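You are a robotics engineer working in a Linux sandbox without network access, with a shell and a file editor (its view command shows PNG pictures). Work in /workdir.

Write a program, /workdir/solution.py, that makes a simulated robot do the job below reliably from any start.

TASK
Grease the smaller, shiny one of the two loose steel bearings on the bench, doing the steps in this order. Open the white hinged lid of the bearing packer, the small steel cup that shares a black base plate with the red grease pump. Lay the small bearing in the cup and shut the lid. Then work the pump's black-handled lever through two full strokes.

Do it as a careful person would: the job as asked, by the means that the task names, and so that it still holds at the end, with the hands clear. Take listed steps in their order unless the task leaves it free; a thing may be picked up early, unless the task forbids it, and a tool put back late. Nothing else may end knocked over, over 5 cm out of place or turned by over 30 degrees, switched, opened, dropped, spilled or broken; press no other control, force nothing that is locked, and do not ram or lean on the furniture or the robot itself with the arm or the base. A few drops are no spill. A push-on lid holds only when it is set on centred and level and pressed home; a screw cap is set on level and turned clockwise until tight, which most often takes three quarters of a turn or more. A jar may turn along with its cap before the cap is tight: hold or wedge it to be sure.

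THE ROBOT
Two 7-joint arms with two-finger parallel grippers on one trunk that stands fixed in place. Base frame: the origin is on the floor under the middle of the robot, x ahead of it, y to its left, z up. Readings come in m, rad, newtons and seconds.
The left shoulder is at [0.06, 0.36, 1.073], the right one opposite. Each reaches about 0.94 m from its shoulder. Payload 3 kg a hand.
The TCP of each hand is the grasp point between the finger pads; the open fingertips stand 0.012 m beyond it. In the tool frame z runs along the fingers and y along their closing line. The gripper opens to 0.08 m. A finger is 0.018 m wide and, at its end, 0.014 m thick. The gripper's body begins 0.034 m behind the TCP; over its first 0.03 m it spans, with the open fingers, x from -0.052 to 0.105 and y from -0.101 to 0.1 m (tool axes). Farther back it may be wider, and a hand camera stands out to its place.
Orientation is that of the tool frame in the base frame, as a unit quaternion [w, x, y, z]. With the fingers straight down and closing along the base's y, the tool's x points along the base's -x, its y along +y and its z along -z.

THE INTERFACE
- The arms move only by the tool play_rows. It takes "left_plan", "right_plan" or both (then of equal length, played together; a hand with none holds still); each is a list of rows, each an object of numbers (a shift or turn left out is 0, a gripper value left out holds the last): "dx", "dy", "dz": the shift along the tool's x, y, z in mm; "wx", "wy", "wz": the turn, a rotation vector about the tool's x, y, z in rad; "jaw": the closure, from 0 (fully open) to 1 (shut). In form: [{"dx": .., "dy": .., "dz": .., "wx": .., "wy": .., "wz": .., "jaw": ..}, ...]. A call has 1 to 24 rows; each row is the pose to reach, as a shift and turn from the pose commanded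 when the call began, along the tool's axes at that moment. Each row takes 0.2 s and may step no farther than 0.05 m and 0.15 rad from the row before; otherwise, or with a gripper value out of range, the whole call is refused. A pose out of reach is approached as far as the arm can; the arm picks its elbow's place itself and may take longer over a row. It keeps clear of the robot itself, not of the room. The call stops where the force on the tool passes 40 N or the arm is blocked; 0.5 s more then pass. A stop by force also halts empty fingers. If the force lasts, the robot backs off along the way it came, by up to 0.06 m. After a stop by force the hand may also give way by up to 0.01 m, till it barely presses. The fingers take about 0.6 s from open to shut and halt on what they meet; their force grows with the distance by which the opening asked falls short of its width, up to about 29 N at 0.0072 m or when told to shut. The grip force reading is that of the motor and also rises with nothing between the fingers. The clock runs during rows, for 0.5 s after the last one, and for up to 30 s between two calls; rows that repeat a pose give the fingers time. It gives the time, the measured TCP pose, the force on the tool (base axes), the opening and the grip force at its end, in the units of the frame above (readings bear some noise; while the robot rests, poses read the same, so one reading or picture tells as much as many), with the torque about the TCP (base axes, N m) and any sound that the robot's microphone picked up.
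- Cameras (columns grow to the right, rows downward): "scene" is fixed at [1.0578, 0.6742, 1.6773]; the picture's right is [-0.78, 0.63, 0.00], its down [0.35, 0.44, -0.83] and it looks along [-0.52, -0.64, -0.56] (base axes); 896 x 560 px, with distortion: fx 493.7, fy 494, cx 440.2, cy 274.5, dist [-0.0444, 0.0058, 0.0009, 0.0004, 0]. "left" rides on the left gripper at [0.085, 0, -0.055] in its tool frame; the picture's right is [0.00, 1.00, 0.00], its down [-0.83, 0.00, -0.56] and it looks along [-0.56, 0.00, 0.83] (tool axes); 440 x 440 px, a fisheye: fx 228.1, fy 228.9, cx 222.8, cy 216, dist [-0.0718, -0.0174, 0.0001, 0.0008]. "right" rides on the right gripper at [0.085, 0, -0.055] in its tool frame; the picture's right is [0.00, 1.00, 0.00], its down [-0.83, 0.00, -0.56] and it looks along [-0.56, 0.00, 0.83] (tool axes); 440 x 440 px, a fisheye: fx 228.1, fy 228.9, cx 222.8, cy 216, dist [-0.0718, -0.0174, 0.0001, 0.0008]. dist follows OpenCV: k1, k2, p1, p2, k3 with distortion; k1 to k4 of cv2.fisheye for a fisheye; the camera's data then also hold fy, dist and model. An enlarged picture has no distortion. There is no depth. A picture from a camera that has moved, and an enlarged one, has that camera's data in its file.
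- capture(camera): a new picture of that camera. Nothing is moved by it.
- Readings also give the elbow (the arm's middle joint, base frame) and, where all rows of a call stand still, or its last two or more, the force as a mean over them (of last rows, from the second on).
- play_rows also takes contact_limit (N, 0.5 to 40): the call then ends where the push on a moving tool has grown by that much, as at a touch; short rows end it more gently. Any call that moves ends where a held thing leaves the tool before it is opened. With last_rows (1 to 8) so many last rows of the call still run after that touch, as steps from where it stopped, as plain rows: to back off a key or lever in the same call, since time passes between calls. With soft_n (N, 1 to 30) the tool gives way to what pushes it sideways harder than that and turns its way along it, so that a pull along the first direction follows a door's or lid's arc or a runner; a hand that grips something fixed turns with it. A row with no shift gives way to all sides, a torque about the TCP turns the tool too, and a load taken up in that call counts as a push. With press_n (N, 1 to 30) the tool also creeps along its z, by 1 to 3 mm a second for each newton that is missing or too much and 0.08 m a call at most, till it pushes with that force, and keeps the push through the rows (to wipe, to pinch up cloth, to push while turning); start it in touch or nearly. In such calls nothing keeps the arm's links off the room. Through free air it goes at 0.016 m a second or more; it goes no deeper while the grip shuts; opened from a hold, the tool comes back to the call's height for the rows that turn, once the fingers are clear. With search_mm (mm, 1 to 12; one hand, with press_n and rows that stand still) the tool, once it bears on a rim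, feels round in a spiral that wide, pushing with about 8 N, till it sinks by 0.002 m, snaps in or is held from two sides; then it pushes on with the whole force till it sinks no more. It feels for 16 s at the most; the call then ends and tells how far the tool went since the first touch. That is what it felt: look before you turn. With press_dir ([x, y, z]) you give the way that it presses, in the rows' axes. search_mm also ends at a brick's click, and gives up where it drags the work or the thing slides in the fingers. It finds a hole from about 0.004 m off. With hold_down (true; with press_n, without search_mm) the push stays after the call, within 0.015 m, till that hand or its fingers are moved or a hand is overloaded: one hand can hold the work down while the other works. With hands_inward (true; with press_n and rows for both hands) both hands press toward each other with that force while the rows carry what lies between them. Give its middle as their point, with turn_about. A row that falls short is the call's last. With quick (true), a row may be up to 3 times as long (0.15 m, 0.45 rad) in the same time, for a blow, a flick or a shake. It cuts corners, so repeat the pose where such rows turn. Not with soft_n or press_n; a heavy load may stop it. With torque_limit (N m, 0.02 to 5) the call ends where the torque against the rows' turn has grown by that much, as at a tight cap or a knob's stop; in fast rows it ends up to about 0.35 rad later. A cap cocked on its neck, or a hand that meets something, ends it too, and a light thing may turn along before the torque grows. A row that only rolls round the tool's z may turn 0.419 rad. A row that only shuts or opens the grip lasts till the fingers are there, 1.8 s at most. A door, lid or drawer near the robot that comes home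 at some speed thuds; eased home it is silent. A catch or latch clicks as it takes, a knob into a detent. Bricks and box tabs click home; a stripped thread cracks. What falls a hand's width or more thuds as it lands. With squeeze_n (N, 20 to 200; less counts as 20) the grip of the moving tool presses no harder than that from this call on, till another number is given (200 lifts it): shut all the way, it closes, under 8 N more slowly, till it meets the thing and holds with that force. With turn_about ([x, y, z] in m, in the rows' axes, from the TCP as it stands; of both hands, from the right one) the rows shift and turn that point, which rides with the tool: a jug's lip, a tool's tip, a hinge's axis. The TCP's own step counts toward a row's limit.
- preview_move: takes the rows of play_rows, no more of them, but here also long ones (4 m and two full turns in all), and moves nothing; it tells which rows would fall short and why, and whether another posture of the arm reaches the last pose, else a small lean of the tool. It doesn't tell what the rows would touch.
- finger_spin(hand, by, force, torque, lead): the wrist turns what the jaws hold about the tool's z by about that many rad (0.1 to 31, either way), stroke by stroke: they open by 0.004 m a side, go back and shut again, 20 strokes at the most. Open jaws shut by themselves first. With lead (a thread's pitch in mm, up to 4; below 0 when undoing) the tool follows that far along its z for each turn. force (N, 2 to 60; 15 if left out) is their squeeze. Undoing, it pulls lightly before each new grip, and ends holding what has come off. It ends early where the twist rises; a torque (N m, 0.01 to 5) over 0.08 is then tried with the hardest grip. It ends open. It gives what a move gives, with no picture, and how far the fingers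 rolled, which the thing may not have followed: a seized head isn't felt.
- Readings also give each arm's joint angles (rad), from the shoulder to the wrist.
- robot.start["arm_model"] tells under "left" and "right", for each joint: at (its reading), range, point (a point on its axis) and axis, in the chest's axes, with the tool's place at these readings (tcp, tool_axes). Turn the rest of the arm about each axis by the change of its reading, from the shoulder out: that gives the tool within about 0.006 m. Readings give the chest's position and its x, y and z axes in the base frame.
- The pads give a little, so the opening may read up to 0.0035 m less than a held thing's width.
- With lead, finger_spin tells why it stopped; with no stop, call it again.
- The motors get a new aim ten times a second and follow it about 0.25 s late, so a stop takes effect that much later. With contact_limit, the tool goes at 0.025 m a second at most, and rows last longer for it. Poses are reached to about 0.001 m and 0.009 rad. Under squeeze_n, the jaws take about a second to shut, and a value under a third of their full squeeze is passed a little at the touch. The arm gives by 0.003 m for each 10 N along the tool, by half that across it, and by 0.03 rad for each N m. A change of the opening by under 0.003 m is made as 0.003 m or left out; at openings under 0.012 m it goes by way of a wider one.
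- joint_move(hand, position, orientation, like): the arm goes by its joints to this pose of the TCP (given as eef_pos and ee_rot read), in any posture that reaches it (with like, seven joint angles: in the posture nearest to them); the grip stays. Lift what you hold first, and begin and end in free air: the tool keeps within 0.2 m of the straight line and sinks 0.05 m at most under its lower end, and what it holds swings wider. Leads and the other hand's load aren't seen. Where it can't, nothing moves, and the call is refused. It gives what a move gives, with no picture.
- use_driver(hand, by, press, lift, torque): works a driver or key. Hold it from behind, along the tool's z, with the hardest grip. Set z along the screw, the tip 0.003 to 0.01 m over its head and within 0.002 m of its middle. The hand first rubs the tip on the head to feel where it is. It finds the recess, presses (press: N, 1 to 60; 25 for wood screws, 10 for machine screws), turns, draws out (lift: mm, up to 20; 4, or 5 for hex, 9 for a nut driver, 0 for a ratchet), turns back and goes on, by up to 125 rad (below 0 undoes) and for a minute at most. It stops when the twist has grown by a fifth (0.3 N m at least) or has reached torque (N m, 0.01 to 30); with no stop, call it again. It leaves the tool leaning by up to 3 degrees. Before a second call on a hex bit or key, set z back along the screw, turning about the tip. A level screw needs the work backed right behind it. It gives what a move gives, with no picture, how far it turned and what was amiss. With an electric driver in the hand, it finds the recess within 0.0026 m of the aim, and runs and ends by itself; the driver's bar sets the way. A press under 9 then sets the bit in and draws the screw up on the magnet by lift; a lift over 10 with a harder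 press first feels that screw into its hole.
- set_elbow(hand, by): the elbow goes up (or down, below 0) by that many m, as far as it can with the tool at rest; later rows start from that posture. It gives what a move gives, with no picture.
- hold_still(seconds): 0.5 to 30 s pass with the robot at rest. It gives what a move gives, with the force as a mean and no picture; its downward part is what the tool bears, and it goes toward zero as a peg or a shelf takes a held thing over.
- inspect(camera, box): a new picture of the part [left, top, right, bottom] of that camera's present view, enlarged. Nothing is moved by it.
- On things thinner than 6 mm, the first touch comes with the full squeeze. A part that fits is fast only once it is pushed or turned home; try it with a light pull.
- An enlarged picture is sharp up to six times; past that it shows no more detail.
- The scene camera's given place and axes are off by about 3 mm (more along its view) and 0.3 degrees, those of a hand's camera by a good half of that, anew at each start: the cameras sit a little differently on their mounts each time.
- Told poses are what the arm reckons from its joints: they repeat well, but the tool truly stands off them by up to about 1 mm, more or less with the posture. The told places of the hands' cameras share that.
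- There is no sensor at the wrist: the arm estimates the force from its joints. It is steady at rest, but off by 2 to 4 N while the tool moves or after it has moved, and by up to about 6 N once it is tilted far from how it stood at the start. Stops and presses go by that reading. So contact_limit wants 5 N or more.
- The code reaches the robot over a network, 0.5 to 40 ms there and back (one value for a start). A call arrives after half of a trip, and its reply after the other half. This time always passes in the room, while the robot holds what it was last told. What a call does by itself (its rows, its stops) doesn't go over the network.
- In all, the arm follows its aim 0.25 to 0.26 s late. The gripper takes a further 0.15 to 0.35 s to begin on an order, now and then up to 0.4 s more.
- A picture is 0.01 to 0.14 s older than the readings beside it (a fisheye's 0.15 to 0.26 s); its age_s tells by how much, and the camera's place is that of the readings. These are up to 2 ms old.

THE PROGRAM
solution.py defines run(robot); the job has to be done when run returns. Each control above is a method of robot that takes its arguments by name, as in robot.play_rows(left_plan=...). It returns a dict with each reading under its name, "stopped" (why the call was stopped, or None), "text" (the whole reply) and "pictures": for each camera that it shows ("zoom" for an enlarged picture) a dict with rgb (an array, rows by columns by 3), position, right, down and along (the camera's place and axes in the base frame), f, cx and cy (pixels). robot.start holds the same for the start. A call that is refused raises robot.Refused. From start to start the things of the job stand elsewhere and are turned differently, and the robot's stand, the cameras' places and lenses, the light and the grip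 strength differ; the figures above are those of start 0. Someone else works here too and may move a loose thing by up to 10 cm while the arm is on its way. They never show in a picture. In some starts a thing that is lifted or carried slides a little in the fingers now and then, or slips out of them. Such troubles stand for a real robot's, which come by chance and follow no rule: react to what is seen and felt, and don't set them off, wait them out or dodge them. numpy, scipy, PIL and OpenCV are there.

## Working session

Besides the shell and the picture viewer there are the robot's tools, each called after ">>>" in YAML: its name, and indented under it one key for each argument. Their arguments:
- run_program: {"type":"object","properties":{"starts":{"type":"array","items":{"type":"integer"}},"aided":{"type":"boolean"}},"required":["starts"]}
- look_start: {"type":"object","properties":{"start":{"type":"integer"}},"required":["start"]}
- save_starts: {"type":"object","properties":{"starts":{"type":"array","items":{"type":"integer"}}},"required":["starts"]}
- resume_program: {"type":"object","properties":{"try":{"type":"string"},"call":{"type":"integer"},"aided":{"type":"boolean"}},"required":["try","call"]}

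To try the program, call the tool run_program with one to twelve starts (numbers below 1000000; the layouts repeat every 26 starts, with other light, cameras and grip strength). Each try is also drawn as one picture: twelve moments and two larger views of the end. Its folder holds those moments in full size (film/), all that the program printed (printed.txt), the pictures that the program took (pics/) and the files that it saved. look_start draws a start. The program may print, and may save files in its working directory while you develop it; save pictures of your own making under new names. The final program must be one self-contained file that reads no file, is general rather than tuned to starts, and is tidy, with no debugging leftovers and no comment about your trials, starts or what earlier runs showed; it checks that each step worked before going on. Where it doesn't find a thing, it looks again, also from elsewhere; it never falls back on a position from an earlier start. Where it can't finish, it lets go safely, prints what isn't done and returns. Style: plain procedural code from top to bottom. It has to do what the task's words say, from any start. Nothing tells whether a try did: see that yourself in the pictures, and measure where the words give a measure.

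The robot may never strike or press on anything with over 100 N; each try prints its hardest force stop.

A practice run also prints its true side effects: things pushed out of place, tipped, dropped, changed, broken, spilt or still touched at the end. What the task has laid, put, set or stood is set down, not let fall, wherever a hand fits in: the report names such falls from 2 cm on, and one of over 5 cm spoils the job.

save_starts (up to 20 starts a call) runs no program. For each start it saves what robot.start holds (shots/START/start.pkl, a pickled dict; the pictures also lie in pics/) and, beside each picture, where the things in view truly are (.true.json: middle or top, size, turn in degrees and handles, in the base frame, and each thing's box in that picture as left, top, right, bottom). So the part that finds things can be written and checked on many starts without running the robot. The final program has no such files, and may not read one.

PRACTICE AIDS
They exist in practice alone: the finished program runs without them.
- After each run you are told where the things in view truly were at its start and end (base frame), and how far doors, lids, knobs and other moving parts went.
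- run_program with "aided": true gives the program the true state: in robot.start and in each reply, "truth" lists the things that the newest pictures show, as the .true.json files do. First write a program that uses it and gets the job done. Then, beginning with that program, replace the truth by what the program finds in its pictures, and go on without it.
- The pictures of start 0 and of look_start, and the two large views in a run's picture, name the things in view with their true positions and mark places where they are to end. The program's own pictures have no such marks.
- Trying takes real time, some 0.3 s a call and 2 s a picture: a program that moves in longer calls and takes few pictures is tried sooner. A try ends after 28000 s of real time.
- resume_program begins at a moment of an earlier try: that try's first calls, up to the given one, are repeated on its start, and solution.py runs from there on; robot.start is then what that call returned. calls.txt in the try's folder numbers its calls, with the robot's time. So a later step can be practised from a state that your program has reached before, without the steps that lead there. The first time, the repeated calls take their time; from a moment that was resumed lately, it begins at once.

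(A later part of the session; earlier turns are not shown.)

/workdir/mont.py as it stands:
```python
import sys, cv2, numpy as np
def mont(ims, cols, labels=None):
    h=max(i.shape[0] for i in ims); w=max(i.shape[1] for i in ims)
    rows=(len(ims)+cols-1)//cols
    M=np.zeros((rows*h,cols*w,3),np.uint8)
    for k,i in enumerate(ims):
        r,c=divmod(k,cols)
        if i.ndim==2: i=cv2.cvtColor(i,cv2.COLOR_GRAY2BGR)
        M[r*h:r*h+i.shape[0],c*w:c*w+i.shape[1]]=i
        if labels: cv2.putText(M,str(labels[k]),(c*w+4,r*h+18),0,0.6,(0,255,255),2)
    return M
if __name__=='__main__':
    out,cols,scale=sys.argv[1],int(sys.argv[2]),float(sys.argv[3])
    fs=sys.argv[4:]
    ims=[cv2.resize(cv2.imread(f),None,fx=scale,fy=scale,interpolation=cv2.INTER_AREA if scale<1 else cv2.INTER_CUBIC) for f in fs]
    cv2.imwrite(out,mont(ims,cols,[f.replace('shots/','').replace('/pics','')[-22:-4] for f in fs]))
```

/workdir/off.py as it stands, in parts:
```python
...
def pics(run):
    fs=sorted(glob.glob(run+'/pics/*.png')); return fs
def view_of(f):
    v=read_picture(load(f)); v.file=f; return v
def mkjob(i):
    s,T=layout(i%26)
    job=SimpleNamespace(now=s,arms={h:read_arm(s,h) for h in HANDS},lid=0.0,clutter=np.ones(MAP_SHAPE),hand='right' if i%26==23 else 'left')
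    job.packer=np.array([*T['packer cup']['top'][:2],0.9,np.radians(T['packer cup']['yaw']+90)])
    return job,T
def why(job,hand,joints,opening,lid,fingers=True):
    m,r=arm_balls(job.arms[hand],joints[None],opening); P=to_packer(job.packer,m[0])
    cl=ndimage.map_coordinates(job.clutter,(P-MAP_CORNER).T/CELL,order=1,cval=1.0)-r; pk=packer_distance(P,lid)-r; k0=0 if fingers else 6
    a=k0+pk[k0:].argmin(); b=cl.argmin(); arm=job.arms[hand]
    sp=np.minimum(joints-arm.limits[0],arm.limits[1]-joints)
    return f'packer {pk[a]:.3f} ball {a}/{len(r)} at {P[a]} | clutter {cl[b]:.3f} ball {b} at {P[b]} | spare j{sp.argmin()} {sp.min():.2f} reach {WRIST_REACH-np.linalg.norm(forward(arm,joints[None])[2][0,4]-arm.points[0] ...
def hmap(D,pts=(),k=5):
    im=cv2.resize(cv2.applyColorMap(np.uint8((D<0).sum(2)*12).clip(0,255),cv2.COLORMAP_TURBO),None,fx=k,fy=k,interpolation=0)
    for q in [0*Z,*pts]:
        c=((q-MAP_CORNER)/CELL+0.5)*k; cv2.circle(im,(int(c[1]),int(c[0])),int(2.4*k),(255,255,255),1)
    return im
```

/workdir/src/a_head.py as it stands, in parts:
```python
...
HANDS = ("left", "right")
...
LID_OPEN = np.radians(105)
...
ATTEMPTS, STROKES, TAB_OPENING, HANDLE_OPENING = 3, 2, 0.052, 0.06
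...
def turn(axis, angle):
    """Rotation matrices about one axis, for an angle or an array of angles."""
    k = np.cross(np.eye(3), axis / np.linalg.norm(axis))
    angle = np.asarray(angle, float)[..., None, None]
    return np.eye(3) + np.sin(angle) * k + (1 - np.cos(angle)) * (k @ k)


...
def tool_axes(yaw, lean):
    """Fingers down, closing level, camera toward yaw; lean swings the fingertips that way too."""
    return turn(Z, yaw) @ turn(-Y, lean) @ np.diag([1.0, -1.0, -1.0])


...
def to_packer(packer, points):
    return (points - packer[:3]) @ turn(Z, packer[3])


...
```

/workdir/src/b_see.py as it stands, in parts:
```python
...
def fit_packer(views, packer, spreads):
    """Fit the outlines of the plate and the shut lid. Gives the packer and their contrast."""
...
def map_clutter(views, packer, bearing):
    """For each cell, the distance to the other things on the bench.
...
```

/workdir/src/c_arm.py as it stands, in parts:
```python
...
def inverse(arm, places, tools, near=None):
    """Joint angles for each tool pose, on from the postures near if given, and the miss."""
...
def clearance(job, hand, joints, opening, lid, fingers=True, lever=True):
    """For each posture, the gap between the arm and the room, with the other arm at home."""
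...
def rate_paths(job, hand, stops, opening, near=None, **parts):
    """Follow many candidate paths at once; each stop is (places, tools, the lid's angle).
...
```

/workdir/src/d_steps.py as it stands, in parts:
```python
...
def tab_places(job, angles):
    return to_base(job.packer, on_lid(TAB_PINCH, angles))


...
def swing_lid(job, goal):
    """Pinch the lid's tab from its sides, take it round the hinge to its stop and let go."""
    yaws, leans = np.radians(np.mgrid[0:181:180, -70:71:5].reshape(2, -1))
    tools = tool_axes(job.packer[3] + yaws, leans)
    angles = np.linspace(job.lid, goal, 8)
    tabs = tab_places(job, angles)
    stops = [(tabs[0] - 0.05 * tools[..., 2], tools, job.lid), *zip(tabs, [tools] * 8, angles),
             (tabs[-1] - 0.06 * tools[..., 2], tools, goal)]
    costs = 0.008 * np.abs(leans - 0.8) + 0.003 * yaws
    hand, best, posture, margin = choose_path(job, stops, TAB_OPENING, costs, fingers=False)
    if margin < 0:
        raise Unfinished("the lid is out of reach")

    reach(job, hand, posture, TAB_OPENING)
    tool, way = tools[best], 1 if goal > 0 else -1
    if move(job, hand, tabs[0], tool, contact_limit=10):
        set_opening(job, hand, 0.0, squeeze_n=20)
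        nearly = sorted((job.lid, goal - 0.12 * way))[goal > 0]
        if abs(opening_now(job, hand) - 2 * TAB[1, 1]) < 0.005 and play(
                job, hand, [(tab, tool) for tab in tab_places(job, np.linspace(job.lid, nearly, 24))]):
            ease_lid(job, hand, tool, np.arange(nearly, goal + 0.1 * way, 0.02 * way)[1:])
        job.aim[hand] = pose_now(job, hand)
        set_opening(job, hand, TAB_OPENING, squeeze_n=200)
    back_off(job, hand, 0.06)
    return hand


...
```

```bash
cd /workdir; cat src/c_arm.py src/b_see.py; cat off.py; cat build.sh pr.sh
```

```text
# ---------------------------------------------------------------- planning the arms

def read_arm(start, hand):
    """The arm's model in the base frame."""
    model, chest = start["arm_model"][hand], np.array(start["chest axes"])
    return SimpleNamespace(
        home=np.array(model["at"]), limits=np.array(model["range"]).T,
        points=model["point"] @ chest + start["chest position"], axes=model["axis"] @ chest,
        tcp=model["tcp"] @ chest + start["chest position"], tool=(model["tool_axes"] @ chest).T)


def forward(arm, joints):
    """For each row of joint angles: the tool's place and axes, the joints' places and axes."""
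    rotation, shift = np.tile(np.eye(3), (len(joints), 1, 1)), np.zeros(3)
    points, axes = [], []
    for j in range(7):
        points.append(rotation @ arm.points[j] + shift)
        axes.append(rotation @ arm.axes[j])
        rotation = rotation @ turn(arm.axes[j], joints[:, j] - arm.home[j])
        shift = points[j] - rotation @ arm.points[j]
    return rotation @ arm.tcp + shift, rotation @ arm.tool, np.stack(points, 1), np.stack(axes, 1)


def inverse(arm, places, tools, near=None):
    """Joint angles for each tool pose, on from the postures near if given, and the miss."""
    joints = np.tile(arm.home, (len(places), 1)) if near is None else near.copy()
    low, high = arm.limits
    for left in range(40 if near is None else 8, -1, -1):
        place, tool, points, axes = forward(arm, joints)
        twist = Rotation.from_matrix(tools @ tool.swapaxes(1, 2)).as_rotvec()
        miss = np.hstack([places - place, 0.3 * twist])[..., None]
        if left == 0:
            return joints, np.linalg.norm(miss, axis=(1, 2))
        slopes = np.dstack([np.cross(axes, place[:, None] - points), 0.3 * axes])
        jacobian = slopes.swapaxes(1, 2)
        ease = 0.1 * (np.exp((low - joints) / 0.2) - np.exp((joints - high) / 0.2))
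        ease[:, 2] -= 0.1 * joints[:, 2] * (near is None)
        ease = ease[..., None] * (3 < left < 28)
        damped = jacobian @ slopes + 2e-4 * np.eye(6)
        step = (ease + slopes @ np.linalg.solve(damped, miss - jacobian @ ease))[..., 0]
        joints += step * 0.3 / np.maximum(0.3, np.abs(step).max(1, keepdims=True))
        roll = (joints[:, 6] - (low[6] + high[6]) / 2 + np.pi) % (2 * np.pi) - np.pi
        joints = np.clip(joints, low, high)
        if left >= 28:
            joints[:, 6] = (low[6] + high[6]) / 2 + roll


def arm_balls(arm, joints, opening):
    """Middles and radii of the balls that stand in for the fingers, the hand and the forearm."""
    place, tool, points, axes = forward(arm, joints)
    fingers = FINGER_BALLS.copy()
    fingers[:, 1] += np.sign(fingers[:, 1]) * opening / 2
    hand = np.vstack([fingers, HAND_BALLS])
    wrist, to_elbow, side = points[:, 4], points[:, 3] - points[:, 4], axes[:, 5]
    forearm = [wrist + share * to_elbow for share in (0, 0.25, 0.5, 0.75, 1)]
    forearm += [wrist + 0.075 * side, wrist + 0.06 * side + 0.2 * to_elbow]
    middles = np.hstack([place[:, None] + hand[:, :3] @ tool.swapaxes(1, 2), np.stack(forearm, 1)])
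    return middles, np.concatenate([hand[:, 3], np.full(len(forearm), 0.06)])


def other_hand(hand):
    return HANDS[hand == "left"]


def clearance(job, hand, joints, opening, lid, fingers=True, lever=True):
    """For each posture, the gap between the arm and the room, with the other arm at home."""
    middles, radii = arm_balls(job.arms[hand], joints, opening)
    points = to_packer(job.packer, middles)
    cells = np.moveaxis(points - MAP_CORNER, -1, 0) / CELL
    clutter = ndimage.map_coordinates(job.clutter, cells, order=1, cval=1.0)
    bench = points[..., 2].copy()
    bench[:, :len(FINGER_BALLS)] += 0.03
    gaps = np.min([packer_distance(points, lid, lever), clutter, bench], axis=0) - radii
    other = job.arms[other_hand(hand)]
    resting, resting_radii = arm_balls(other, other.home[None], FULL_OPENING)
    apart = np.linalg.norm(middles[:, ::2, None] - resting[0, ::2], axis=-1)
    apart = (apart - radii[::2, None] - resting_radii[::2]).min((1, 2))
    return np.minimum(gaps[:, 0 if fingers else len(FINGER_BALLS):].min(1), apart)


def rate_paths(job, hand, stops, opening, near=None, **parts):
    """Follow many candidate paths at once; each stop is (places, tools, the lid's angle).

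    Gives each path's first posture and its margin: the least of its clearance, its spare reach
    and its spare joint travel, as a length.
    """
    arm, margins, postures = job.arms[hand], [], []
    for places, tools, lid in stops:
        places = np.broadcast_to(places, (len(tools), 3))
        near, miss = inverse(arm, places, tools, near)
        spare = np.minimum(near - arm.limits[0], arm.limits[1] - near).min(1)
        wrist = np.linalg.norm(forward(arm, near)[2][:, 4] - arm.points[0], axis=1)
        margin = np.min([clearance(job, hand, near, opening, lid, **parts), 0.1 * spare,
                         2 * (WRIST_REACH - wrist)], axis=0)
        margins.append(np.where(miss < 0.001, margin, -0.1 - miss))
        postures.append(near)
    return postures[0], np.min(margins, axis=0)


def risk(margin):
    return 0.03 * np.exp(-margin / 0.007)


def choose_path(job, stops, opening, costs, hands=HANDS, **parts):
    """The hand, the index, the first posture and the margin of the best candidate path."""
    options = []
    for hand in hands:
        first, margins = rate_paths(job, hand, stops, opening, **parts)
        totals = costs + risk(margins) + 0.001 * np.abs(first - joints_now(job, hand)).max(1)
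        best = np.argmin(totals)
        options.append((totals[best], hand, best, first[best], margins[best]))
    return min(options, key=lambda option: option[0])[1:]


# ---------------------------------------------------------------- moving

def joints_now(job, hand):
    return np.array(job.now[hand + "_joint angles"])


def pose_now(job, hand):
    rotation = Rotation.from_quat(np.roll(job.now[hand + "_ee_rot"], -1))
    return np.array(job.now[hand + "_eef_pos"]), rotation.as_matrix()


def force_now(job, hand):
    return np.array(job.now[hand + "_ft_force"])


def opening_now(job, hand):
    return job.now[hand + "_grip_width"]


def line(start, end, step):
    """Poses along the straight way between two poses, at most step apart."""
    twist = Rotation.from_matrix(start[1].T @ end[1]).as_rotvec()
    length = max(np.linalg.norm(end[0] - start[0]), 0.3 * np.linalg.norm(twist))
    return [(start[0] + share * (end[0] - start[0]),
             start[1] @ Rotation.from_rotvec(share * twist).as_matrix())
            for share in np.linspace(0, 1, int(length / step) + 2)[1:]]


def play(job, hand, way, step=0.02, opening=None, **options):
    """Take the tool through the poses of a way. False if a call was stopped."""
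    poses = [pose for start, end in zip([job.aim[hand], *way], way) for pose in line(start, end, step)]
    for first in range(0, len(poses), 24):
        aim_place, aim_tool = job.aim[hand]
        rows = []
        for place, tool in poses[first:first + 24]:
            shift = 1000 * (place - aim_place) @ aim_tool
            twist = Rotation.from_matrix(aim_tool.T @ tool).as_rotvec()
            rows.append(dict(zip(("dx", "dy", "dz", "wx", "wy", "wz"), map(float, [*shift, *twist]))))
            if opening is not None:
                rows[-1]["jaw"] = 1 - opening / FULL_OPENING
        job.now = job.robot.play_rows(**{hand + "_plan": rows}, **options)
        job.aim[hand] = pose_now(job, hand) if job.now["stopped"] else (place, tool)
        if job.now["stopped"]:
            return False
    return True


def move(job, hand, place, tool=None, **options):
    """Go straight to a pose. False if stopped on the way."""
    return play(job, hand, [(place, job.aim[hand][1] if tool is None else tool)], **options)


def set_opening(job, hand, opening, **options):
    play(job, hand, [job.aim[hand]], opening=opening, **options)


def back_off(job, hand, distance):
    place, tool = job.aim[hand]
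    move(job, hand, place - distance * tool[:, 2], step=0.01)


def move_joints(job, hand, joints):
    """Go to a posture by the joints. False if that was refused."""
    place, tool = (values[0] for values in forward(job.arms[hand], joints[None])[:2])
    orientation = np.roll(Rotation.from_matrix(tool).as_quat(), 1)
    try:
        job.now = job.robot.joint_move(hand=hand, position=place.tolist(),
                                       orientation=orientation.tolist(), like=joints.tolist())
    except job.robot.Refused:
        return False
    job.aim[hand] = pose_now(job, hand) if job.now["stopped"] else (place, tool)
    if job.now["stopped"]:
        raise Unfinished(f"the {hand} arm met something on its way")
    return True


def travel(job, hand, goal):
    """Take the empty hand to a posture, swung up from the shoulder as far as the way needs."""
    start, lift = joints_now(job, hand), -np.eye(7)[1]
    routes, costs = [], []
    for out, down in product((0, 0.15, 0.3, 0.5), repeat=2):
        route = [start, start + out * lift, goal + down * lift, goal]
        way = np.vstack([np.linspace(a, b, n) for a, b, n in zip(route, route[1:], (6, 30, 6))])
        gaps = clearance(job, hand, way, opening_now(job, hand), job.lid)
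        wanted = np.full(len(way), 0.04)
        for end in (0, -1):
            wanted = np.minimum(wanted, gaps[end] + 0.05 * np.abs(way - way[end]).max(1))
        routes.append(route)
        costs.append(max(np.max(wanted - gaps), 0) + 0.003 * (out + down))
    route = routes[np.argmin(costs)]
    for a, b in zip(route, route[1:]):
        if np.any(a != b) and not move_joints(job, hand, b):
            if not all(move_joints(job, hand, joints) for joints in np.linspace(a, b, 6)[1:]):
                raise Unfinished(f"the {hand} arm found no way to its work")


def go_home(job, hand):
    if np.abs(joints_now(job, hand) - job.arms[hand].home).max() > 0.3:
        travel(job, hand, job.arms[hand].home)


def reach(job, hand, posture, opening):
    """Get the other arm out of the way, set the fingers and take up a posture."""
    go_home(job, other_hand(hand))
    set_opening(job, hand, opening)
    travel(job, hand, posture)
# ---------------------------------------------------------------- seeing

def ramp(values, low, high):
    return np.clip((values - low) / (high - low), 0, 1)


def read_picture(raw):
    """A camera's data with maps of how red, warm, light, wooden and white each pixel is."""
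    view = SimpleNamespace(
        place=np.array(raw["position"]), axes=np.array([raw["right"], raw["down"], raw["along"]]),
        focal=np.array([raw["f"], raw.get("fy", raw["f"])]), middle=np.array([raw["cx"], raw["cy"]]),
        dist=raw.get("dist", np.zeros(5)), fisheye=raw.get("model") == "fisheye")
    r, g, b = np.moveaxis(cv2.GaussianBlur(np.float32(raw["rgb"]), (0, 0), 0.6), 2, 0)
    total, redness = r + g + b + 30, np.minimum(r - 2 * g + b, r - g)
    view.red = ramp(redness / total, 0.07, 0.25)
    warmth = ramp((r - b) / total, 0.08, 0.16)
    view.wood = warmth * ramp((g - b) / total, 0.05, 0.08) * (1 - ramp(redness / total, 0.04, 0.1))
    view.bare = cv2.erode(view.wood, np.ones((3, 3)))
    level = np.average(r, weights=view.wood + 1e-6)
    view.redness, view.warm, view.light = redness / level, (r - b) / level, b / level
    view.white = ramp(view.light, 0.6, 1.1) * (1 - warmth)
    view.grey = (1 - warmth) * (total > 45)
    return view


def project(view, points):
    """Pixel columns and rows of points; those out of the lens's field land outside the picture."""
    x, y, z = np.moveaxis((points - view.place) @ view.axes.T, -1, 0)
    k, across = view.dist, np.hypot(x, y) + 1e-9
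    off_axis = np.arctan2(across, z)
    if view.fisheye:
        scale = off_axis * np.polyval([*k[::-1], 1], off_axis ** 2) / across
        x, y = x * scale, y * scale
    else:
        x, y = x / np.maximum(z, 1e-3), y / np.maximum(z, 1e-3)
        rr = x * x + y * y
        scale = 1 + rr * (k[0] + rr * (k[1] + rr * k[4])) + 2 * (k[2] * y + k[3] * x)
        x, y = x * scale + k[3] * rr, y * scale + k[2] * rr
    pixels = view.middle + view.focal * np.stack([x, y], -1)
    return np.where(off_axis[..., None] < 1.05, pixels, -10)


def sample(view, tone, points):
    """That map of the view where the points appear in it; 0 outside the picture."""
    rows_and_columns = np.moveaxis(project(view, points), -1, 0)[::-1]
    return ndimage.map_coordinates(getattr(view, tone), rows_and_columns, order=1)


def seen(views, tone, points):
    return np.mean([sample(view, tone, points) for view in views], axis=0)


def climb(score, guess, steps, halvings):
    """Hill-climb from a guess; score rates many rows of numbers at once."""
    moves = np.array(list(product((0, -1, 1), repeat=len(guess)))) * steps
    for halved in range(halvings):
        for _ in range(12):
            options = guess + moves / 2 ** halved
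            scores = score(options)
            guess = options[np.argmax(scores)]
            if np.argmax(scores) == 0:
                break
    return guess, scores.max()


def circle(count):
    return turn(Z, np.linspace(0, 2 * np.pi, count, endpoint=False)) @ X


def outline(box, count):
    """Points round the top of a box, and the outward direction at each."""
    along = np.linspace(-0.85, 0.85, count)[:, None]
    sides = [(X, Y), (Y, X), (-X, Y), (-Y, X)]
    points = np.vstack([box[0] + (out + along * side + Z) * box[1] for out, side in sides])
    return points, np.repeat([out for out, _ in sides], count, axis=0)


def placed(packers, points):
    """Points of the packer in the base frame, for each of many packers."""
    return packers[:, None, :3] + points @ turn(Z, packers[:, 3]).swapaxes(1, 2)


def packer_likeness(views, packers):
    """From 0 to 1: how well a white lid, a red pump and a dark plate on wood show there."""
    edge, outward = outline(PLATE, 4)
    lid, inward = outline(LID, 2)
    parts = [("white", HINGE + lid - 0.012 * inward), ("grey", edge - 0.012 * outward),
             ("red", PUMP + np.linspace(0.03, PUMP_TOP, 7)[:, None] * Z),
             ("wood", edge * [1, 1, 0] + 0.015 * outward)]
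    shares = [seen(views, tone, placed(packers, points)).mean(1) for tone, points in parts]
    return np.prod(shares, axis=0) ** 0.25


def find_packer(views):
    """Search all the space within reach for the packer. Gives it and its likeness."""
    feet = np.mgrid[0.2:1.15:0.02, -1.0:1.0:0.02, 0.6:1.2:0.02].reshape(3, -1).T
    white = seen(views, "white", feet + HINGE[2] * Z)
    feet, white = feet[white > 0.4], white[white > 0.4]
    promise = white * seen(views, "wood", feet[:, None] + 0.1 * circle(8)).mean(1)
    packers = np.array([(*foot, heading) for foot in feet[np.argsort(-promise)[:600]]
                        for heading in np.radians(np.arange(-180, 180, 15))]).reshape(-1, 4)
    best = packers[np.argsort(-packer_likeness(views, packers))[:5]]
    fits = [climb(lambda options: packer_likeness(views, options), packer,
                  [0.008, 0.008, 0.008, 0.08], 2) for packer in best]
    return max(fits, key=lambda fit: fit[1], default=(None, 0))


def silhouette(box, eye, count):
    """Points on the edges that bound a box as seen from the eye, and the way outward at each."""
    points, outward = [], []
    for along, first, second in ((X, Y, Z), (Y, Z, X), (Z, X, Y)):
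        for one, other in product((first, -first), (second, -second)):
            corner = box[0] + (one + other) * box[1]
            if ((eye - corner) @ one > 0) != ((eye - corner) @ other > 0):
                half = along * box[1]
                points += [corner + share * half for share in np.linspace(-0.85, 0.85, count)]
                across = unit(np.cross(along, eye - corner))
                outward += [across * np.sign(across @ (one + other)) * half.sum() / box[1].sum()] * count
    return np.array(points), np.array(outward)


def outline_contrast(view, tone, packers, box, spread, pivot=0 * Z, axes=np.eye(3)):
    """How much more of a tone lies just inside the outline of a box than just outside it."""
    points, outward = silhouette(box, (to_packer(packers[0], view.place) - pivot) @ axes, 12)
    inside, outside = (
        sample(view, tone, placed(packers, pivot + (points + side * spread * unit(outward)) @ axes.T))
        for side in (-1, 1))
    return np.tanh(2 * (inside - outside)) @ np.linalg.norm(outward, axis=1) / 48


def lid_contrast(views, packers, angle, spread):
    return np.mean([weight * outline_contrast(view, "light", packers, box, spread, HINGE, turn(Y, angle))
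                    for view in views for box, weight in ((LID - [0 * Z, [0.0007] * 3], 1.4), (TAB, 0.6))], axis=0)


def fit_packer(views, packer, spreads):
    """Fit the outlines of the plate and the shut lid. Gives the packer and their contrast."""
    def contrast(packers):
        plate = np.mean([outline_contrast(view, "warm", packers, PLATE, spread) for view in views], axis=0)
        return 0.4 * lid_contrast(views, packers, 0.0, spread) - plate

    for spread in spreads:
        packer, best = climb(contrast, packer, spread * np.array([0.5, 0.5, 0.5, 5]), 3)
    return packer, best


def lid_angle(views, packer):
    """The opening at which the lid's outline shows most sharply."""
    angles = np.linspace(0, LID_OPEN, 71)
    return angles[np.argmax([lid_contrast(views, packer[None], angle, 0.002) for angle in angles])]


def seal_contrast(view, tops, radii, tilts=0 * Z[None, :2]):
    """In each direction round each bearing's top: how much redder the seal is than the steel.

    radii are those of a ring inside the seal, two on it and one outside; tilts are slopes.
    """
    spokes = circle(16)
    spokes = unit(spokes + (tilts @ spokes[:, :2].T)[..., None] * Z)
    inside, first, second, outside = (sample(view, "redness", tops[:, None] + radius * spokes)
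                                      for radius in radii)
    return first - inside, second - outside


def bearing_likeness(views, tops):
    """How clearly a red ring of just the small bearing's size shows at each place."""
    radii, likeness = SEAL_MIDDLE + np.array([-0.009, 0, 0, 0.008]), []
    for view in views:
        contrast = np.minimum(*seal_contrast(view, tops, radii))
        likeness.append(np.sort(contrast, axis=1)[:, 2:8].mean(1))
    return np.maximum(likeness, 0).sum(0)


def resting_top(packer, places):
    """The top of a bearing that lies at each place: on the bench, the plate, the rim or in the cup."""
    level = to_packer(packer, np.c_[places, np.zeros(len(places))]) * [1, 1, 0]
    off_cup, on_plate = np.abs(level).max(1), box_distance(level + PLATE[0, 2] * Z, PLATE) < 0
    floor = np.select([off_cup < 0.01, off_cup < CUP[1, 0], on_plate], [CUP_FLOOR, CUP_RIM, 2 * PLATE[1, 2]])
    return np.c_[places, packer[2] + floor + BEARING_HEIGHT]


def find_bearing(views, packer, middle, reach):
    """The top of the small bearing if it shows within reach of a place, else None."""
    offsets = np.mgrid[-reach:reach:0.004, -reach:reach:0.004].reshape(2, -1).T
    tops = resting_top(packer, middle[:2] + offsets)
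    redness = np.max([sample(view, "redness", tops[:, None] + SEAL_MIDDLE * circle(3)).min(1)
                      for view in views], axis=0)
    tops = tops[np.argsort(-redness)[:8000]]
    place, likeness = climb(lambda places: bearing_likeness(views, resting_top(packer, places)),
                            tops[np.argmax(bearing_likeness(views, tops)), :2], [0.002, 0.002], 3)
    return resting_top(packer, place[None])[0] if likeness > BEARING_SEEN else None


def fit_bearing(views, top):
    """The middle of the bearing's top from its seal's edges in close views; None if they are faint."""
    def sharpness(rows):
        radii = SEAL_INNER - spread, SEAL_INNER + spread, SEAL_OUTER - spread, SEAL_OUTER + spread
        return np.mean([seal_contrast(view, rows[:, :3], radii, rows[:, 3:]) for view in views], (0, 1, 3))

    fit = np.append(top, [0, 0])
    for spread in (0.0028, 0.0014):
        fit, sharpest = climb(sharpness, fit, spread * np.array([0.5, 0.5, 0.5, 25, 25]), 3)
    return fit[:3] if sharpest > BEARING_SEEN else None


def map_clutter(views, packer, bearing):
    """For each cell, the distance to the other things on the bench.

    A cell is empty if any view shows bare bench through it. That leaves a low ridge over a flat
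    thing like a rag, so what is mostly low is taken to be flat.
    """
    cells = MAP_CORNER + CELL * np.moveaxis(np.indices(MAP_SHAPE), 0, -1)
    bare = np.array([sample(view, "bare", to_base(packer, cells)) > 0.4 for view in views])
    corners = np.argwhere(ndimage.binary_opening(bare[..., 0].sum(0) >= 2, iterations=2))
    bench = np.zeros(MAP_SHAPE[:2], np.uint8)
    cv2.fillConvexPoly(bench, cv2.convexHull(np.int32(corners[:, ::-1])), 1)
    bench[box_distance(cells[:, :, 0], PLATE) < 0.04] = 0
    bench[np.linalg.norm(to_base(packer, cells[:, :, 0]) - bearing, axis=-1) < 0.04] = 0
    filled = ndimage.grey_closing(np.uint8(~bare.any(0)), (1, 1, 5)) & ~bare[..., :1].any(0)
    heights = ndimage.grey_opening(np.cumprod(filled, axis=2).sum(2) * bench, (2, 2))
    things, count = ndimage.label(heights)
    for thing in range(1, count + 1):
        if np.median(heights[things == thing]) * CELL < 0.055:
            heights[things == thing] = 0
    return CELL * (ndimage.distance_transform_edt(np.indices(MAP_SHAPE)[2] >= heights[..., None]) - 0.5)
import glob, time, sys, re, pickle
for _n in ['a_head','b_see','c_arm','d_steps']: exec(open(f'/workdir/src/{_n}.py').read())
from cam import load
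from kin import layout
from mont import mont
np.set_printoptions(precision=3,suppress=True,linewidth=220)
def pics(run):
    fs=sorted(glob.glob(run+'/pics/*.png')); return fs
def view_of(f):
    v=read_picture(load(f)); v.file=f; return v
def mkjob(i):
    s,T=layout(i%26)
    job=SimpleNamespace(now=s,arms={h:read_arm(s,h) for h in HANDS},lid=0.0,clutter=np.ones(MAP_SHAPE),hand='right' if i%26==23 else 'left')
    job.packer=np.array([*T['packer cup']['top'][:2],0.9,np.radians(T['packer cup']['yaw']+90)])
    return job,T
def why(job,hand,joints,opening,lid,fingers=True):
    m,r=arm_balls(job.arms[hand],joints[None],opening); P=to_packer(job.packer,m[0])
    cl=ndimage.map_coordinates(job.clutter,(P-MAP_CORNER).T/CELL,order=1,cval=1.0)-r; pk=packer_distance(P,lid)-r; k0=0 if fingers else 6
    a=k0+pk[k0:].argmin(); b=cl.argmin(); arm=job.arms[hand]
    sp=np.minimum(joints-arm.limits[0],arm.limits[1]-joints)
    return f'packer {pk[a]:.3f} ball {a}/{len(r)} at {P[a]} | clutter {cl[b]:.3f} ball {b} at {P[b]} | spare j{sp.argmin()} {sp.min():.2f} reach {WRIST_REACH-np.linalg.norm(forward(arm,joints[None])[2][0,4]-arm.points[0]):.3f}'
def hmap(D,pts=(),k=5):
    im=cv2.resize(cv2.applyColorMap(np.uint8((D<0).sum(2)*12).clip(0,255),cv2.COLORMAP_TURBO),None,fx=k,fy=k,interpolation=0)
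    for q in [0*Z,*pts]:
        c=((q-MAP_CORNER)/CELL+0.5)*k; cv2.circle(im,(int(c[1]),int(c[0])),int(2.4*k),(255,255,255),1)
    return im
#!/bin/bash
cd /workdir
python3 - "$@" <<'PY'
import sys
parts=[open(f'src/{n}.py').read().strip('\n') for n in ['a_head','b_see','c_arm','d_steps']+sys.argv[1:]]
open('solution.py','w').write('\n\n\n'.join(parts)+'\n')
PY
python3 -c "import ast;ast.parse(open('/workdir/solution.py').read())"; wc -l solution.py
#!/bin/bash
# pr.sh runs/DIR : compact log
sed -e "s/np.float[0-9]*//g; s/array//g; s/'bearing p'/lid/; s/'wheel bea'/b/; s/'grease pu'/lev/; s/the force on the tool //; s/; the commanded pose.*//; s/stops so far.*//; s/  */ /g" $1/printed.txt | grep -v '^ *$' | cut -c1-190
```

```bash
cd /workdir; python3 - <<'E'
import re
s=open('src/d_steps.py').read()
s=s.replace("nearly = sorted((job.lid, goal - 0.12 * way))[goal > 0]","nearly = way * max(way * job.lid, way * goal - 0.12)")
open('src/d_steps.py','w').write(s)
E
cat > t4.py <<'E'
from off import *
seen_=set()
for i in range(26):
    job,T=mkjob(i)
    key=tuple(job.packer.round(2))
    if key in seen_: continue
    seen_.add(key)
    yaws, leans = np.radians(np.mgrid[0:181:180, -70:71:5].reshape(2, -1))
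    tools = tool_axes(job.packer[3] + yaws, leans)
    angles = np.linspace(0, LID_OPEN, 8)
    tabs = tab_places(job, angles)
    stops = [(tabs[0] - 0.05 * tools[..., 2], tools, job.lid), *zip(tabs, [tools] * 8, angles),
             (tabs[-1] - 0.06 * tools[..., 2], tools, LID_OPEN)]
    print(i,job.packer)
    for hand in HANDS:
        f,m=rate_paths(job,hand,stops,TAB_OPENING,fingers=False)
        print('  ',hand,(m[12:29]*1000).round().astype(int), (m[29:].max()*1000).round())
        b=m.argmax()
        near=None;ws=[]
        for pl,tl,lid in stops:
            near,miss=inverse(job.arms[hand],np.broadcast_to(pl,(len(tl),3))[b:b+1],tl[b:b+1],near)
            ws.append((clearance(job,hand,near,TAB_OPENING,lid,fingers=False)[0],why(job,hand,near[0],TAB_OPENING,lid,False),lid))
        w=min(ws); print('      ',np.degrees([yaws[b],leans[b],w[2]]),w[1])
E
python3 t4.py
```

```text
0 [0.8  0.12 0.9  0.  ]
   left [-217 -194 -176 -155 -132 -113   10   13   13   13   12   10 -257 -206    0 -121 -401] 13.0
       [180. -25.  75.] packer 0.013 ball 28/53 at [-0.01  -0.076  0.234] | clutter 0.940 ball 46 at [-0.137  0.04   0.322] | spare j1 1.12 reach 0.066
   right [-296 -276 -247 -239 -219 -203 -189 -177 -164 -156 -143 -139 -129 -130 -125 -119 -570] -122.0
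       [  0.  65. 105.] packer -0.014 ball 16/53 at [ 0.019 -0.107  0.17 ] | clutter 0.940 ball 47 at [-0.216 -0.152  0.223] | spare j3 0.48 reach 0.001
1 [0.75 0.02 0.9  0.  ]
   left [-202 -186 -164 -145 -125 -103   13   13   13   13   12   10    7    3    0   -3   -5] 13.0
       [ 0. 25. 75.] packer 0.013 ball 34/53 at [-0.01  -0.076  0.234] | clutter 0.940 ball 46 at [-0.13   0.052  0.324] | spare j6 1.13 reach 0.072
   right [-219 -194 -174 -159 -140 -120 -103  -36  -39  -41  -41   10    7    3 -228 -286   -5] -32.0
       [ 0. 45. 75.] packer 0.010 ball 16/53 at [-0.019 -0.09   0.191] | clutter 0.940 ball 46 at [-0.183 -0.032  0.255] | spare j2 0.70 reach 0.098
2 [0.8  0.07 0.9  0.  ]
   left [-226 -206 -188 -167 -146 -129 -111    9   13   13   12   10    7    3    0   -3   -5] 13.0
       [ 0. 35. 75.] packer 0.013 ball 34/53 at [-0.021 -0.076  0.228] | clutter 0.940 ball 46 at [-0.152  0.057  0.298] | spare j1 1.11 reach 0.074
   right [-271 -251 -238 -219 -197 -176 -164 -151 -141 -129 -120 -383  -19  -22  -23  -20  -14] -19.0
       [  0.  70. 105.] packer -0.014 ball 46/53 at [-0.173 -0.086  0.272] | clutter 0.940 ball 46 at [-0.173 -0.086  0.272] | spare j1 0.97 reach 0.049
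4 [0.75 0.07 0.9  0.  ]
   left [-190 -168 -147 -129 -106   11   13   13   13   13   12   10    7 -189    0 -111   -5] 13.0
       [180. -25.  75.] packer 0.013 ball 28/53 at [-0.01  -0.076  0.234] | clutter 0.940 ball 46 at [-0.132  0.049  0.324] | spare j1 1.22 reach 0.093
   right [-238 -215 -199 -181 -162 -143 -126 -115  -38  -42  -39  -36  -33    3 -216 -210 -301] -27.0
       [ 0. 55. 90.] packer 0.003 ball 16/53 at [ 0.002 -0.09   0.186] | clutter 0.940 ball 46 at [-0.169 -0.033  0.221] | spare j1 0.59 reach 0.063
5 [0.85 0.12 0.9  0.  ]
   left [-259 -236 -217 -192 -175 -154 -141 -122 -111    5   12   10    7 -181 -164 -154 -133] 12.0
       [  0.  40. 105.] packer 0.012 ball 34/53 at [ 0.024 -0.076  0.221] | clutter 0.940 ball 46 at [-0.12   0.043  0.274] | spare j3 0.76 reach 0.013
   right [-331 -304 -289 -278 -255 -236 -228 -214 -204 -195 -183 -177 -169 -166 -168 -160 -168] -162.0
       [  0.  65. 105.] packer -0.018 ball 16/53 at [-0.013 -0.135  0.166] | clutter 0.940 ball 46 at [-0.174 -0.12   0.205] | spare j3 0.13 reach 0.005
10 [0.85 0.07 0.9  0.  ]
   left [-271 -250 -229 -210 -188 -163 -154 -141 -127 -114 -102   10    7 -195 -182   -3 -161] 10.0
       [180. -45.  75.] packer 0.010 ball 17/53 at [-0.019 -0.09   0.191] | clutter 0.940 ball 46 at [-0.166  0.066  0.272] | spare j1 0.96 reach 0.049
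   right [-311 -296 -271 -254 -237 -219 -205 -193 -182 -169 -161 -152 -148 -146 -138 -403 -146] -138.0
       [180. -60. 105.] packer -0.013 ball 17/53 at [ 0.004 -0.12   0.171] | clutter 0.940 ball 46 at [-0.156 -0.098  0.216] | spare j3 0.20 reach 0.002
12 [0.85 0.02 0.9  0.  ]
   left [-285 -261 -245 -224 -202 -183 -168 -158 -145 -133 -121 -481 -103    3    0   -3   -5] 3.0
       [ 0. 55. 90.] packer 0.003 ball 16/53 at [ 0.002 -0.09   0.186] | clutter 0.940 ball 46 at [-0.147  0.077  0.252] | spare j1 0.78 reach 0.020
   right [-280 -271 -258 -238 -218 -198 -181 -171 -161 -146 -141 -129 -123 -115 -615 -638 -103] -116.0
       [  0.  70. 105.] packer -0.009 ball 46/53 at [-0.176 -0.088  0.263] | clutter 0.940 ball 46 at [-0.176 -0.088  0.263] | spare j1 0.86 reach 0.033
14 [0.75 0.12 0.9  0.  ]
   left [-176 -156 -135 -115    9   11   13   13   13   13   12   10 -215 -186 -296 -450 -445] 13.0
       [180. -25.  75.] packer 0.013 ball 28/53 at [-0.01  -0.076  0.234] | clutter 0.940 ball 46 at [-0.135  0.045  0.323] | spare j5 1.28 reach 0.111
   right [-253 -240 -222 -203 -185 -166 -153 -136 -127 -118 -176  -22  -22  -27  -27  -23  -16] -21.0
       [  0.  70. 105.] packer -0.016 ball 46/53 at [-0.171 -0.085  0.276] | clutter 0.940 ball 47 at [-0.247 -0.145  0.297] | spare j1 1.02 reach 0.059
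22 [0.8  0.02 0.9  0.  ]
   left [-245 -221 -203 -182 -165 -145 -128 -115    0   13   12   10    7 -205 -189 -256 -140] 13.0
       [180. -35.  75.] packer 0.013 ball 28/53 at [-0.021 -0.076  0.228] | clutter 0.940 ball 46 at [-0.149  0.061  0.3  ] | spare j1 1.03 reach 0.053
   right [-257 -238 -216 -198 -180 -160 -145 -131 -119 -132  -15  -14  -19 -224 -196 -168 -508] -13.0
       [180. -45. 105.] packer -0.013 ball 47/53 at [-0.201 -0.113  0.274] | clutter 0.940 ball 46 at [-0.115 -0.067  0.27 ] | spare j3 0.75 reach 0.013
23 [ 0.686 -0.516  0.9   -0.785]
   left [-478 -452 -416 -416 -398 -380 -369 -352 -348 -337 -330 -318 -315 -314 -311 -309 -307] -305.0
       [180. -65.   0.] packer 0.106 ball 35/53 at [-0.163  0.012  0.146] | clutter 0.940 ball 46 at [-0.356  0.06   0.108] | spare j1 0.35 reach 0.000
   right [-15 -11  -5   2   5   1  -5 -12 -20 -27 -33 -36 -37 -36 -34 -35 -34] 3.0
       [ 0. 10. 15.] packer 0.005 ball 46/53 at [-0.154 -0.055  0.294] | clutter 0.940 ball 46 at [-0.154 -0.055  0.294] | spare j3 0.96 reach 0.218
```

```bash
cd /workdir; cat > t4.py <<'E'
from off import *
for i in range(26):
    job,T=mkjob(i)
    out=[]
    for tilt in (0,3,6,9):
        yaws, leans = np.radians(np.mgrid[0:181:180, -70:71:5].reshape(2, -1))
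        tools = tool_axes(job.packer[3] + yaws, leans)@turn(X,np.radians(tilt)*np.cos(yaws))
        angles = np.linspace(0, LID_OPEN, 8)
        tabs = tab_places(job, angles)
        stops = [(tabs[0] - 0.05 * tools[..., 2], tools, job.lid), *zip(tabs, [tools] * 8, angles),
                 (tabs[-1] - 0.06 * tools[..., 2], tools, LID_OPEN)]
        f,m=rate_paths(job,job.hand,stops,TAB_OPENING,fingers=False)
        b=m.argmax()
        out.append(f'{m[b]*1000:4.0f} ({np.degrees(yaws[b]):3.0f},{np.degrees(leans[b]):3.0f}) n={np.sum(m>0.005)}')
    print(i,job.packer[:2],np.round(job.now['chest position'],3),tools[b][:,2],*out)
E
python3 t4.py
```

```text
0 [0.8  0.12] [ 0.    -0.     1.073] [ 0.567  0.156 -0.809]   13 (180,-25) n=13    9 (  0, 30) n=10    5 (  0, 30) n=2    0 (180,-35) n=0
1 [0.75 0.02] [-0.    -0.     1.073] [ 0.567  0.156 -0.809]   13 (  0, 25) n=14    9 (  0, 30) n=12    5 (  0, 30) n=2    0 (  0, 35) n=0
2 [0.8  0.07] [-0.    -0.     1.073] [ 0.567  0.156 -0.809]   13 (  0, 35) n=12    9 (  0, 30) n=8    5 (180,-30) n=2    0 (  0, 35) n=0
3 [0.75 0.02] [-0.     0.     1.073] [ 0.567  0.156 -0.809]   13 (  0, 25) n=14    9 (  0, 30) n=12    5 (180,-30) n=2    0 (  0, 35) n=0
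4 [0.75 0.07] [-0.    -0.     1.073] [ 0.567  0.156 -0.809]   13 (180,-25) n=16    9 (180,-30) n=14    5 (  0, 30) n=2    0 (180,-35) n=0
5 [0.85 0.12] [ 0.    -0.     1.073] [ 0.635  0.156 -0.757]   12 (  0, 40) n=6    8 (  0, 40) n=4    3 (  0, 40) n=0   -1 (  0, 40) n=0
6 [0.8  0.12] [-0.    -0.     1.073] [ 0.567  0.156 -0.809]   13 (180,-25) n=14    9 (180,-30) n=10    5 (  0, 30) n=2    0 (180,-35) n=0
7 [0.75 0.07] [-0.     0.     1.073] [ 0.567  0.156 -0.809]   13 (  0, 25) n=16    9 (  0, 30) n=14    5 (180,-30) n=2    0 (  0, 35) n=0
8 [0.75 0.02] [-0.    -0.     1.073] [ 0.567  0.156 -0.809]   13 (180,-25) n=14    9 (180,-30) n=12    5 (  0, 30) n=2    0 (180,-35) n=0
9 [0.75 0.07] [0.    0.    1.073] [ 0.567  0.156 -0.809]   13 (180,-25) n=16    9 (180,-30) n=14    5 (  0, 30) n=2    0 (180,-35) n=0
10 [0.85 0.07] [ 0.    -0.     1.073] [ 0.757  0.156 -0.635]   10 (180,-45) n=4    6 (180,-45) n=2    1 (180,-45) n=0   -6 (  0, 50) n=0
11 [0.8  0.07] [ 0.    -0.     1.073] [ 0.567  0.156 -0.809]   13 (  0, 35) n=12    9 (  0, 30) n=8    5 (180,-30) n=2    0 (  0, 35) n=0
12 [0.85 0.02] [-0.    -0.     1.073] [ 0.895  0.156 -0.417]    3 (  0, 55) n=0   -0 (  0, 55) n=0   -6 (  0, 60) n=0   -9 (180,-65) n=0
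13 [0.8  0.12] [-0.    -0.     1.073] [ 0.567  0.156 -0.809]   13 (180,-25) n=14    9 (180,-30) n=10    5 (  0, 30) n=2    0 (  0, 35) n=0
14 [0.75 0.12] [ 0.    -0.     1.073] [ 0.567  0.156 -0.809]   13 (180,-25) n=17    9 (180,-30) n=16    5 (  0, 30) n=2    0 (180,-35) n=0
15 [0.8  0.07] [ 0.    -0.     1.073] [ 0.567  0.156 -0.809]   13 (180,-35) n=12    9 (180,-30) n=8    5 (  0, 30) n=2    0 (180,-35) n=0
16 [0.8  0.07] [-0.     0.     1.073] [ 0.567  0.156 -0.809]   13 (  0, 35) n=12    9 (  0, 30) n=8    5 (180,-30) n=2    0 (  0, 35) n=0
17 [0.8  0.07] [0.    0.    1.073] [ 0.567  0.156 -0.809]   13 (  0, 35) n=12    9 (  0, 30) n=8    5 (180,-30) n=2    0 (  0, 35) n=0
18 [0.8  0.07] [-0.     0.     1.073] [ 0.567  0.156 -0.809]   13 (  0, 35) n=12    9 (  0, 30) n=8    5 (180,-30) n=2    0 (  0, 35) n=0
19 [0.8  0.07] [ 0.    -0.     1.073] [ 0.567  0.156 -0.809]   13 (180,-35) n=11    9 (180,-30) n=8    5 (  0, 30) n=2    0 (180,-35) n=0
20 [0.85 0.07] [-0.     0.     1.073] [ 0.757  0.156 -0.635]   10 (180,-45) n=4    6 (180,-45) n=2    1 (  0, 45) n=0   -6 (  0, 50) n=0
21 [0.85 0.02] [-0.    -0.     1.073] [ 0.895  0.156 -0.417]    3 (  0, 55) n=0   -0 (  0, 55) n=0   -6 (  0, 60) n=0   -9 (  0, 65) n=0
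22 [0.8  0.02] [-0.    -0.     1.073] [ 0.567  0.156 -0.809]   13 (180,-35) n=8    9 (180,-35) n=6    4 (180,-35) n=0   -1 (  0, 35) n=0
23 [ 0.686 -0.516] [0.    0.    1.073] [ 0.111  0.111 -0.988]    5 (  0, 10) n=0    1 (  0,  5) n=0   -8 (  0,  0) n=0   -9 (  0,  0) n=0
24 [0.8  0.07] [0.    0.    1.073] [ 0.567  0.156 -0.809]   13 (  0, 35) n=11    9 (  0, 30) n=8    5 (180,-30) n=2    0 (  0, 35) n=0
25 [0.8  0.12] [0.    0.    1.073] [ 0.567  0.156 -0.809]   13 (180,-25) n=14    9 (180,-30) n=10    5 (  0, 30) n=2    0 (180,-35) n=0
```

```bash
cd /workdir; sed -i 's/turn(X,np.radians(tilt)/turn(X,-np.radians(tilt)/; s/for i in range(26)/for i in (0,1,5,10,12,22,23)/' t4.py; python3 t4.py; ls runs/012_start21/pics; cat t3.py | head -40
```

```text
0 [0.8  0.12] [ 0.    -0.     1.073] [ 0.338 -0.156 -0.928]   13 (180,-25) n=13   17 (180,-20) n=13   21 (180,-20) n=14   24 (  0, 20) n=13
1 [0.75 0.02] [-0.    -0.     1.073] [ 0.338 -0.156 -0.928]   13 (  0, 25) n=14   17 (  0, 20) n=14   21 (  0, 20) n=16   24 (  0, 20) n=15
5 [0.85 0.12] [ 0.    -0.     1.073] [ 0.635 -0.156 -0.757]   12 (  0, 40) n=6   16 (  0, 40) n=9   18 (  0, 40) n=9   22 (  0, 40) n=8
10 [0.85 0.07] [ 0.    -0.     1.073] [ 0.698 -0.156 -0.698]   10 (180,-45) n=4   14 (180,-45) n=5   17 (180,-45) n=7   21 (180,-45) n=7
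12 [0.85 0.02] [-0.    -0.     1.073] [ 0.809 -0.156 -0.567]    3 (  0, 55) n=0    7 (180,-55) n=1   10 (180,-55) n=1   12 (180,-55) n=2
22 [0.8  0.02] [-0.    -0.     1.073] [ 0.635 -0.156 -0.757]   13 (180,-35) n=8   16 (180,-35) n=11   18 (180,-40) n=11   22 (180,-40) n=10
23 [ 0.686 -0.516] [0.    0.    1.073] [ 0.07  -0.291 -0.954]    5 (  0, 10) n=0   10 (  0, 10) n=4   16 (  0, 15) n=7   18 (  0, 15) n=10
000_left.json
000_left.png
000_right.json
000_right.png
000_scene.json
000_scene.png
005_left.json
005_left.png
009_left.json
009_left.png
015_left.json
015_left.png
exec(open('off.py').read())
ims=[]
for run,i in [('runs/009_start0',0),('runs/011_start4',4),('runs/011_start1',1),('runs/011_start12',12),('runs/011_start23',23)]:
    job,T=mkjob(i); F=pics(run); V=[view_of(f) for f in F[:6]]; top=np.array(T['wheel bearing']['centre'])+0.007*Z
    t=time.time(); p,c=fit_packer(V[:3],find_packer(V[:3])[0],(0.008,0.004)); p2,c2=fit_packer(V[3:],p,(0.004,0.002)); sc=np.array([1e3,1e3,1e3,57.3])
    print(i,((p-job.packer)*sc).round(1),round(c,2),((p2-job.packer)*sc).round(1),round(c2,2),time.time()-t)
    out=[np.degrees(lid_angle(V[3:],p2))]
    for a,b in zip(F[6:],F[7:]):
        if 'scene' in b and 'scene' not in a and 'right' not in a: 
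            A,B=view_of(a),view_of(b); out.append([np.degrees(lid_angle(v,p2)).round() for v in ([A,B],[A],[B])])
    print('   ',str(out).replace('np.float64',''))
    job.clutter=map_clutter(V,job.packer,top); ims.append(hmap(job.clutter,[to_packer(job.packer,top)])); job.lid=LID_OPEN
    if i==4:
        p=plan_carry(job,top); print(p.margin,p.lean)
        q=inverse(job.arms[p.hand],(p.way[0][0]-HOVER*Z)[None],p.way[0][1][None],p.posture[None])[0][0]; print(why(job,p.hand,q,PICK_OPENING,job.lid))
cv2.imwrite('view/a.png',mont(ims,2))
```

```bash
cd /workdir; python3 - <<'E'
s=open('src/d_steps.py').read()
old=s[s.index("    yaws, leans = np.radians(np.mgrid[0:181:180, -70:71:5]"):s.index("    angles = np.linspace(job.lid, goal, 8)")]
new='''    flips, leans, rolls = np.radians(np.mgrid[0:181:180, 0:71:2.5, 0:7:3].reshape(3, -1))
    tools = tool_axes(job.packer[3], leans) @ turn(-X, rolls) @ turn(Z, flips)
'''
s=s.replace(old,new)
s=s.replace("costs = 0.008 * np.abs(leans - 0.8) + 0.003 * yaws","costs = 0.005 * np.abs(leans - 0.7) + 0.001 * flips + 0.04 * rolls")
open('src/d_steps.py','w').write(s)
E
cat > t4.py <<'E'
from off import *
class Stop(Exception): pass
_cp=choose_path
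def choose_path(*a,**k):
    t=time.time(); o=_cp(*a,**k); print(o[0],np.degrees(np.radians(np.mgrid[0:181:180, 0:71:2.5, 0:7:3].reshape(3, -1)))[:,o[1]],o[2],round(o[3],3),round(time.time()-t,1)); raise Stop
import off; off.choose_path=choose_path
for run,i in [('runs/012_start21',21),('runs/012_start4',4),('runs/012_start1',1),('runs/012_start23',23)]+[(None,k) for k in (0,5,10,12,22)]:
    job,T=mkjob(i)
    if run:
        V=[view_of(f) for f in pics(run)]
        job.clutter=map_clutter(V[:3],job.packer,job.packer[:3])
        job.packer=fit_packer(V[3:],job.packer,(0.004,0.002))[0]
    print(i)
    for lid,goal in ((0,LID_OPEN),(LID_OPEN,0)):
        job.lid=lid
        try: swing_lid(job,goal)
        except Stop: pass
E
python3 t4.py
```

```text
21
left [180.   62.5   0. ] [ 0.343  0.548  0.147  1.679 -1.878  0.473  2.07 ] -0.029 0.5
left [ 0. 65.  6.] [ 0.91   1.008 -0.76   1.239  0.574  0.016 -2.975] -0.026 0.5
4
left [ 0.  37.5  0. ] [ 0.432  0.254  0.001  2.05  -0.863  0.345 -1.955] 0.013 0.5
left [ 0.  37.5  0. ] [ 0.35   0.478  0.059  1.525 -0.498  0.579 -2.403] 0.013 0.6
1
left [ 0.  37.5  0. ] [ 0.545  0.32  -0.031  1.952 -0.831  0.407 -1.925] 0.013 0.5
left [ 0.  37.5  0. ] [ 0.447  0.556  0.025  1.399 -0.496  0.644 -2.359] 0.013 0.5
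23
right [ 0. 15.  6.] [ 0.017  0.118 -0.15   2.089 -0.311  0.815 -2.273] 0.016 0.5
right [ 0. 15.  6.] [-0.132  0.361 -0.12   1.53  -0.206  1.091 -2.502] 0.015 0.5
0
left [ 0.  37.5  0. ] [ 0.277  0.32   0.052  1.98  -0.791  0.297 -2.121] 0.013 0.5
left [ 0.  37.5  0. ] [ 0.334  0.573 -0.025  1.393 -0.332  0.572 -2.6  ] 0.013 0.5
5
left [ 0.  37.5  0. ] [ 0.336  0.442 -0.024  1.809 -0.618  0.316 -2.289] 0.013 0.5
left [ 0.  37.5  0. ] [ 0.328  0.782 -0.041  1.05  -0.246  0.695 -2.694] 0.013 0.5
10
left [ 0. 45.  3.] [ 0.73   0.514 -0.42   1.828 -0.547  0.105 -2.201] 0.014 0.5
left [ 0. 45.  3.] [ 0.432  0.781 -0.132  1.132 -0.255  0.487 -2.61 ] 0.014 0.5
12
left [ 0.  52.5  6. ] [ 1.163  0.752 -0.727  1.777  0.712 -0.056 -3.131] 0.009 0.5
left [ 0.  52.5  6. ] [ 0.601  0.84  -0.328  1.149 -0.143  0.3   -2.585] 0.011 0.5
22
left [ 0.  37.5  0. ] [ 0.426  0.433  0.065  1.79  -0.799  0.441 -2.013] 0.013 0.5
left [ 0.  37.5  0. ] [ 0.457  0.735 -0.022  1.113 -0.384  0.726 -2.482] 0.013 0.5
```

```bash
cd /workdir; cat > t5.py <<'E'
from off import *
ims=[]
for run,i in [('runs/012_start21',21),('runs/012_start4',4),('runs/012_start1',1),('runs/012_start23',23)]:
    job,T=mkjob(i)
    V=[view_of(f) for f in pics(run)]
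    top=np.array(T['wheel bearing']['centre'])
    ims.append(hmap(map_clutter(V[:3],job.packer,job.packer[:3]),[to_packer(job.packer,top)]))
    ims.append(hmap(map_clutter(V,job.packer,job.packer[:3]),[to_packer(job.packer,top)]))
cv2.imwrite('view/a.png',mont(ims,2))
E
python3 t5.py; python3 mont.py view/b.png 3 1 runs/012_start21/pics/*.png
```

```text
(no output)
```

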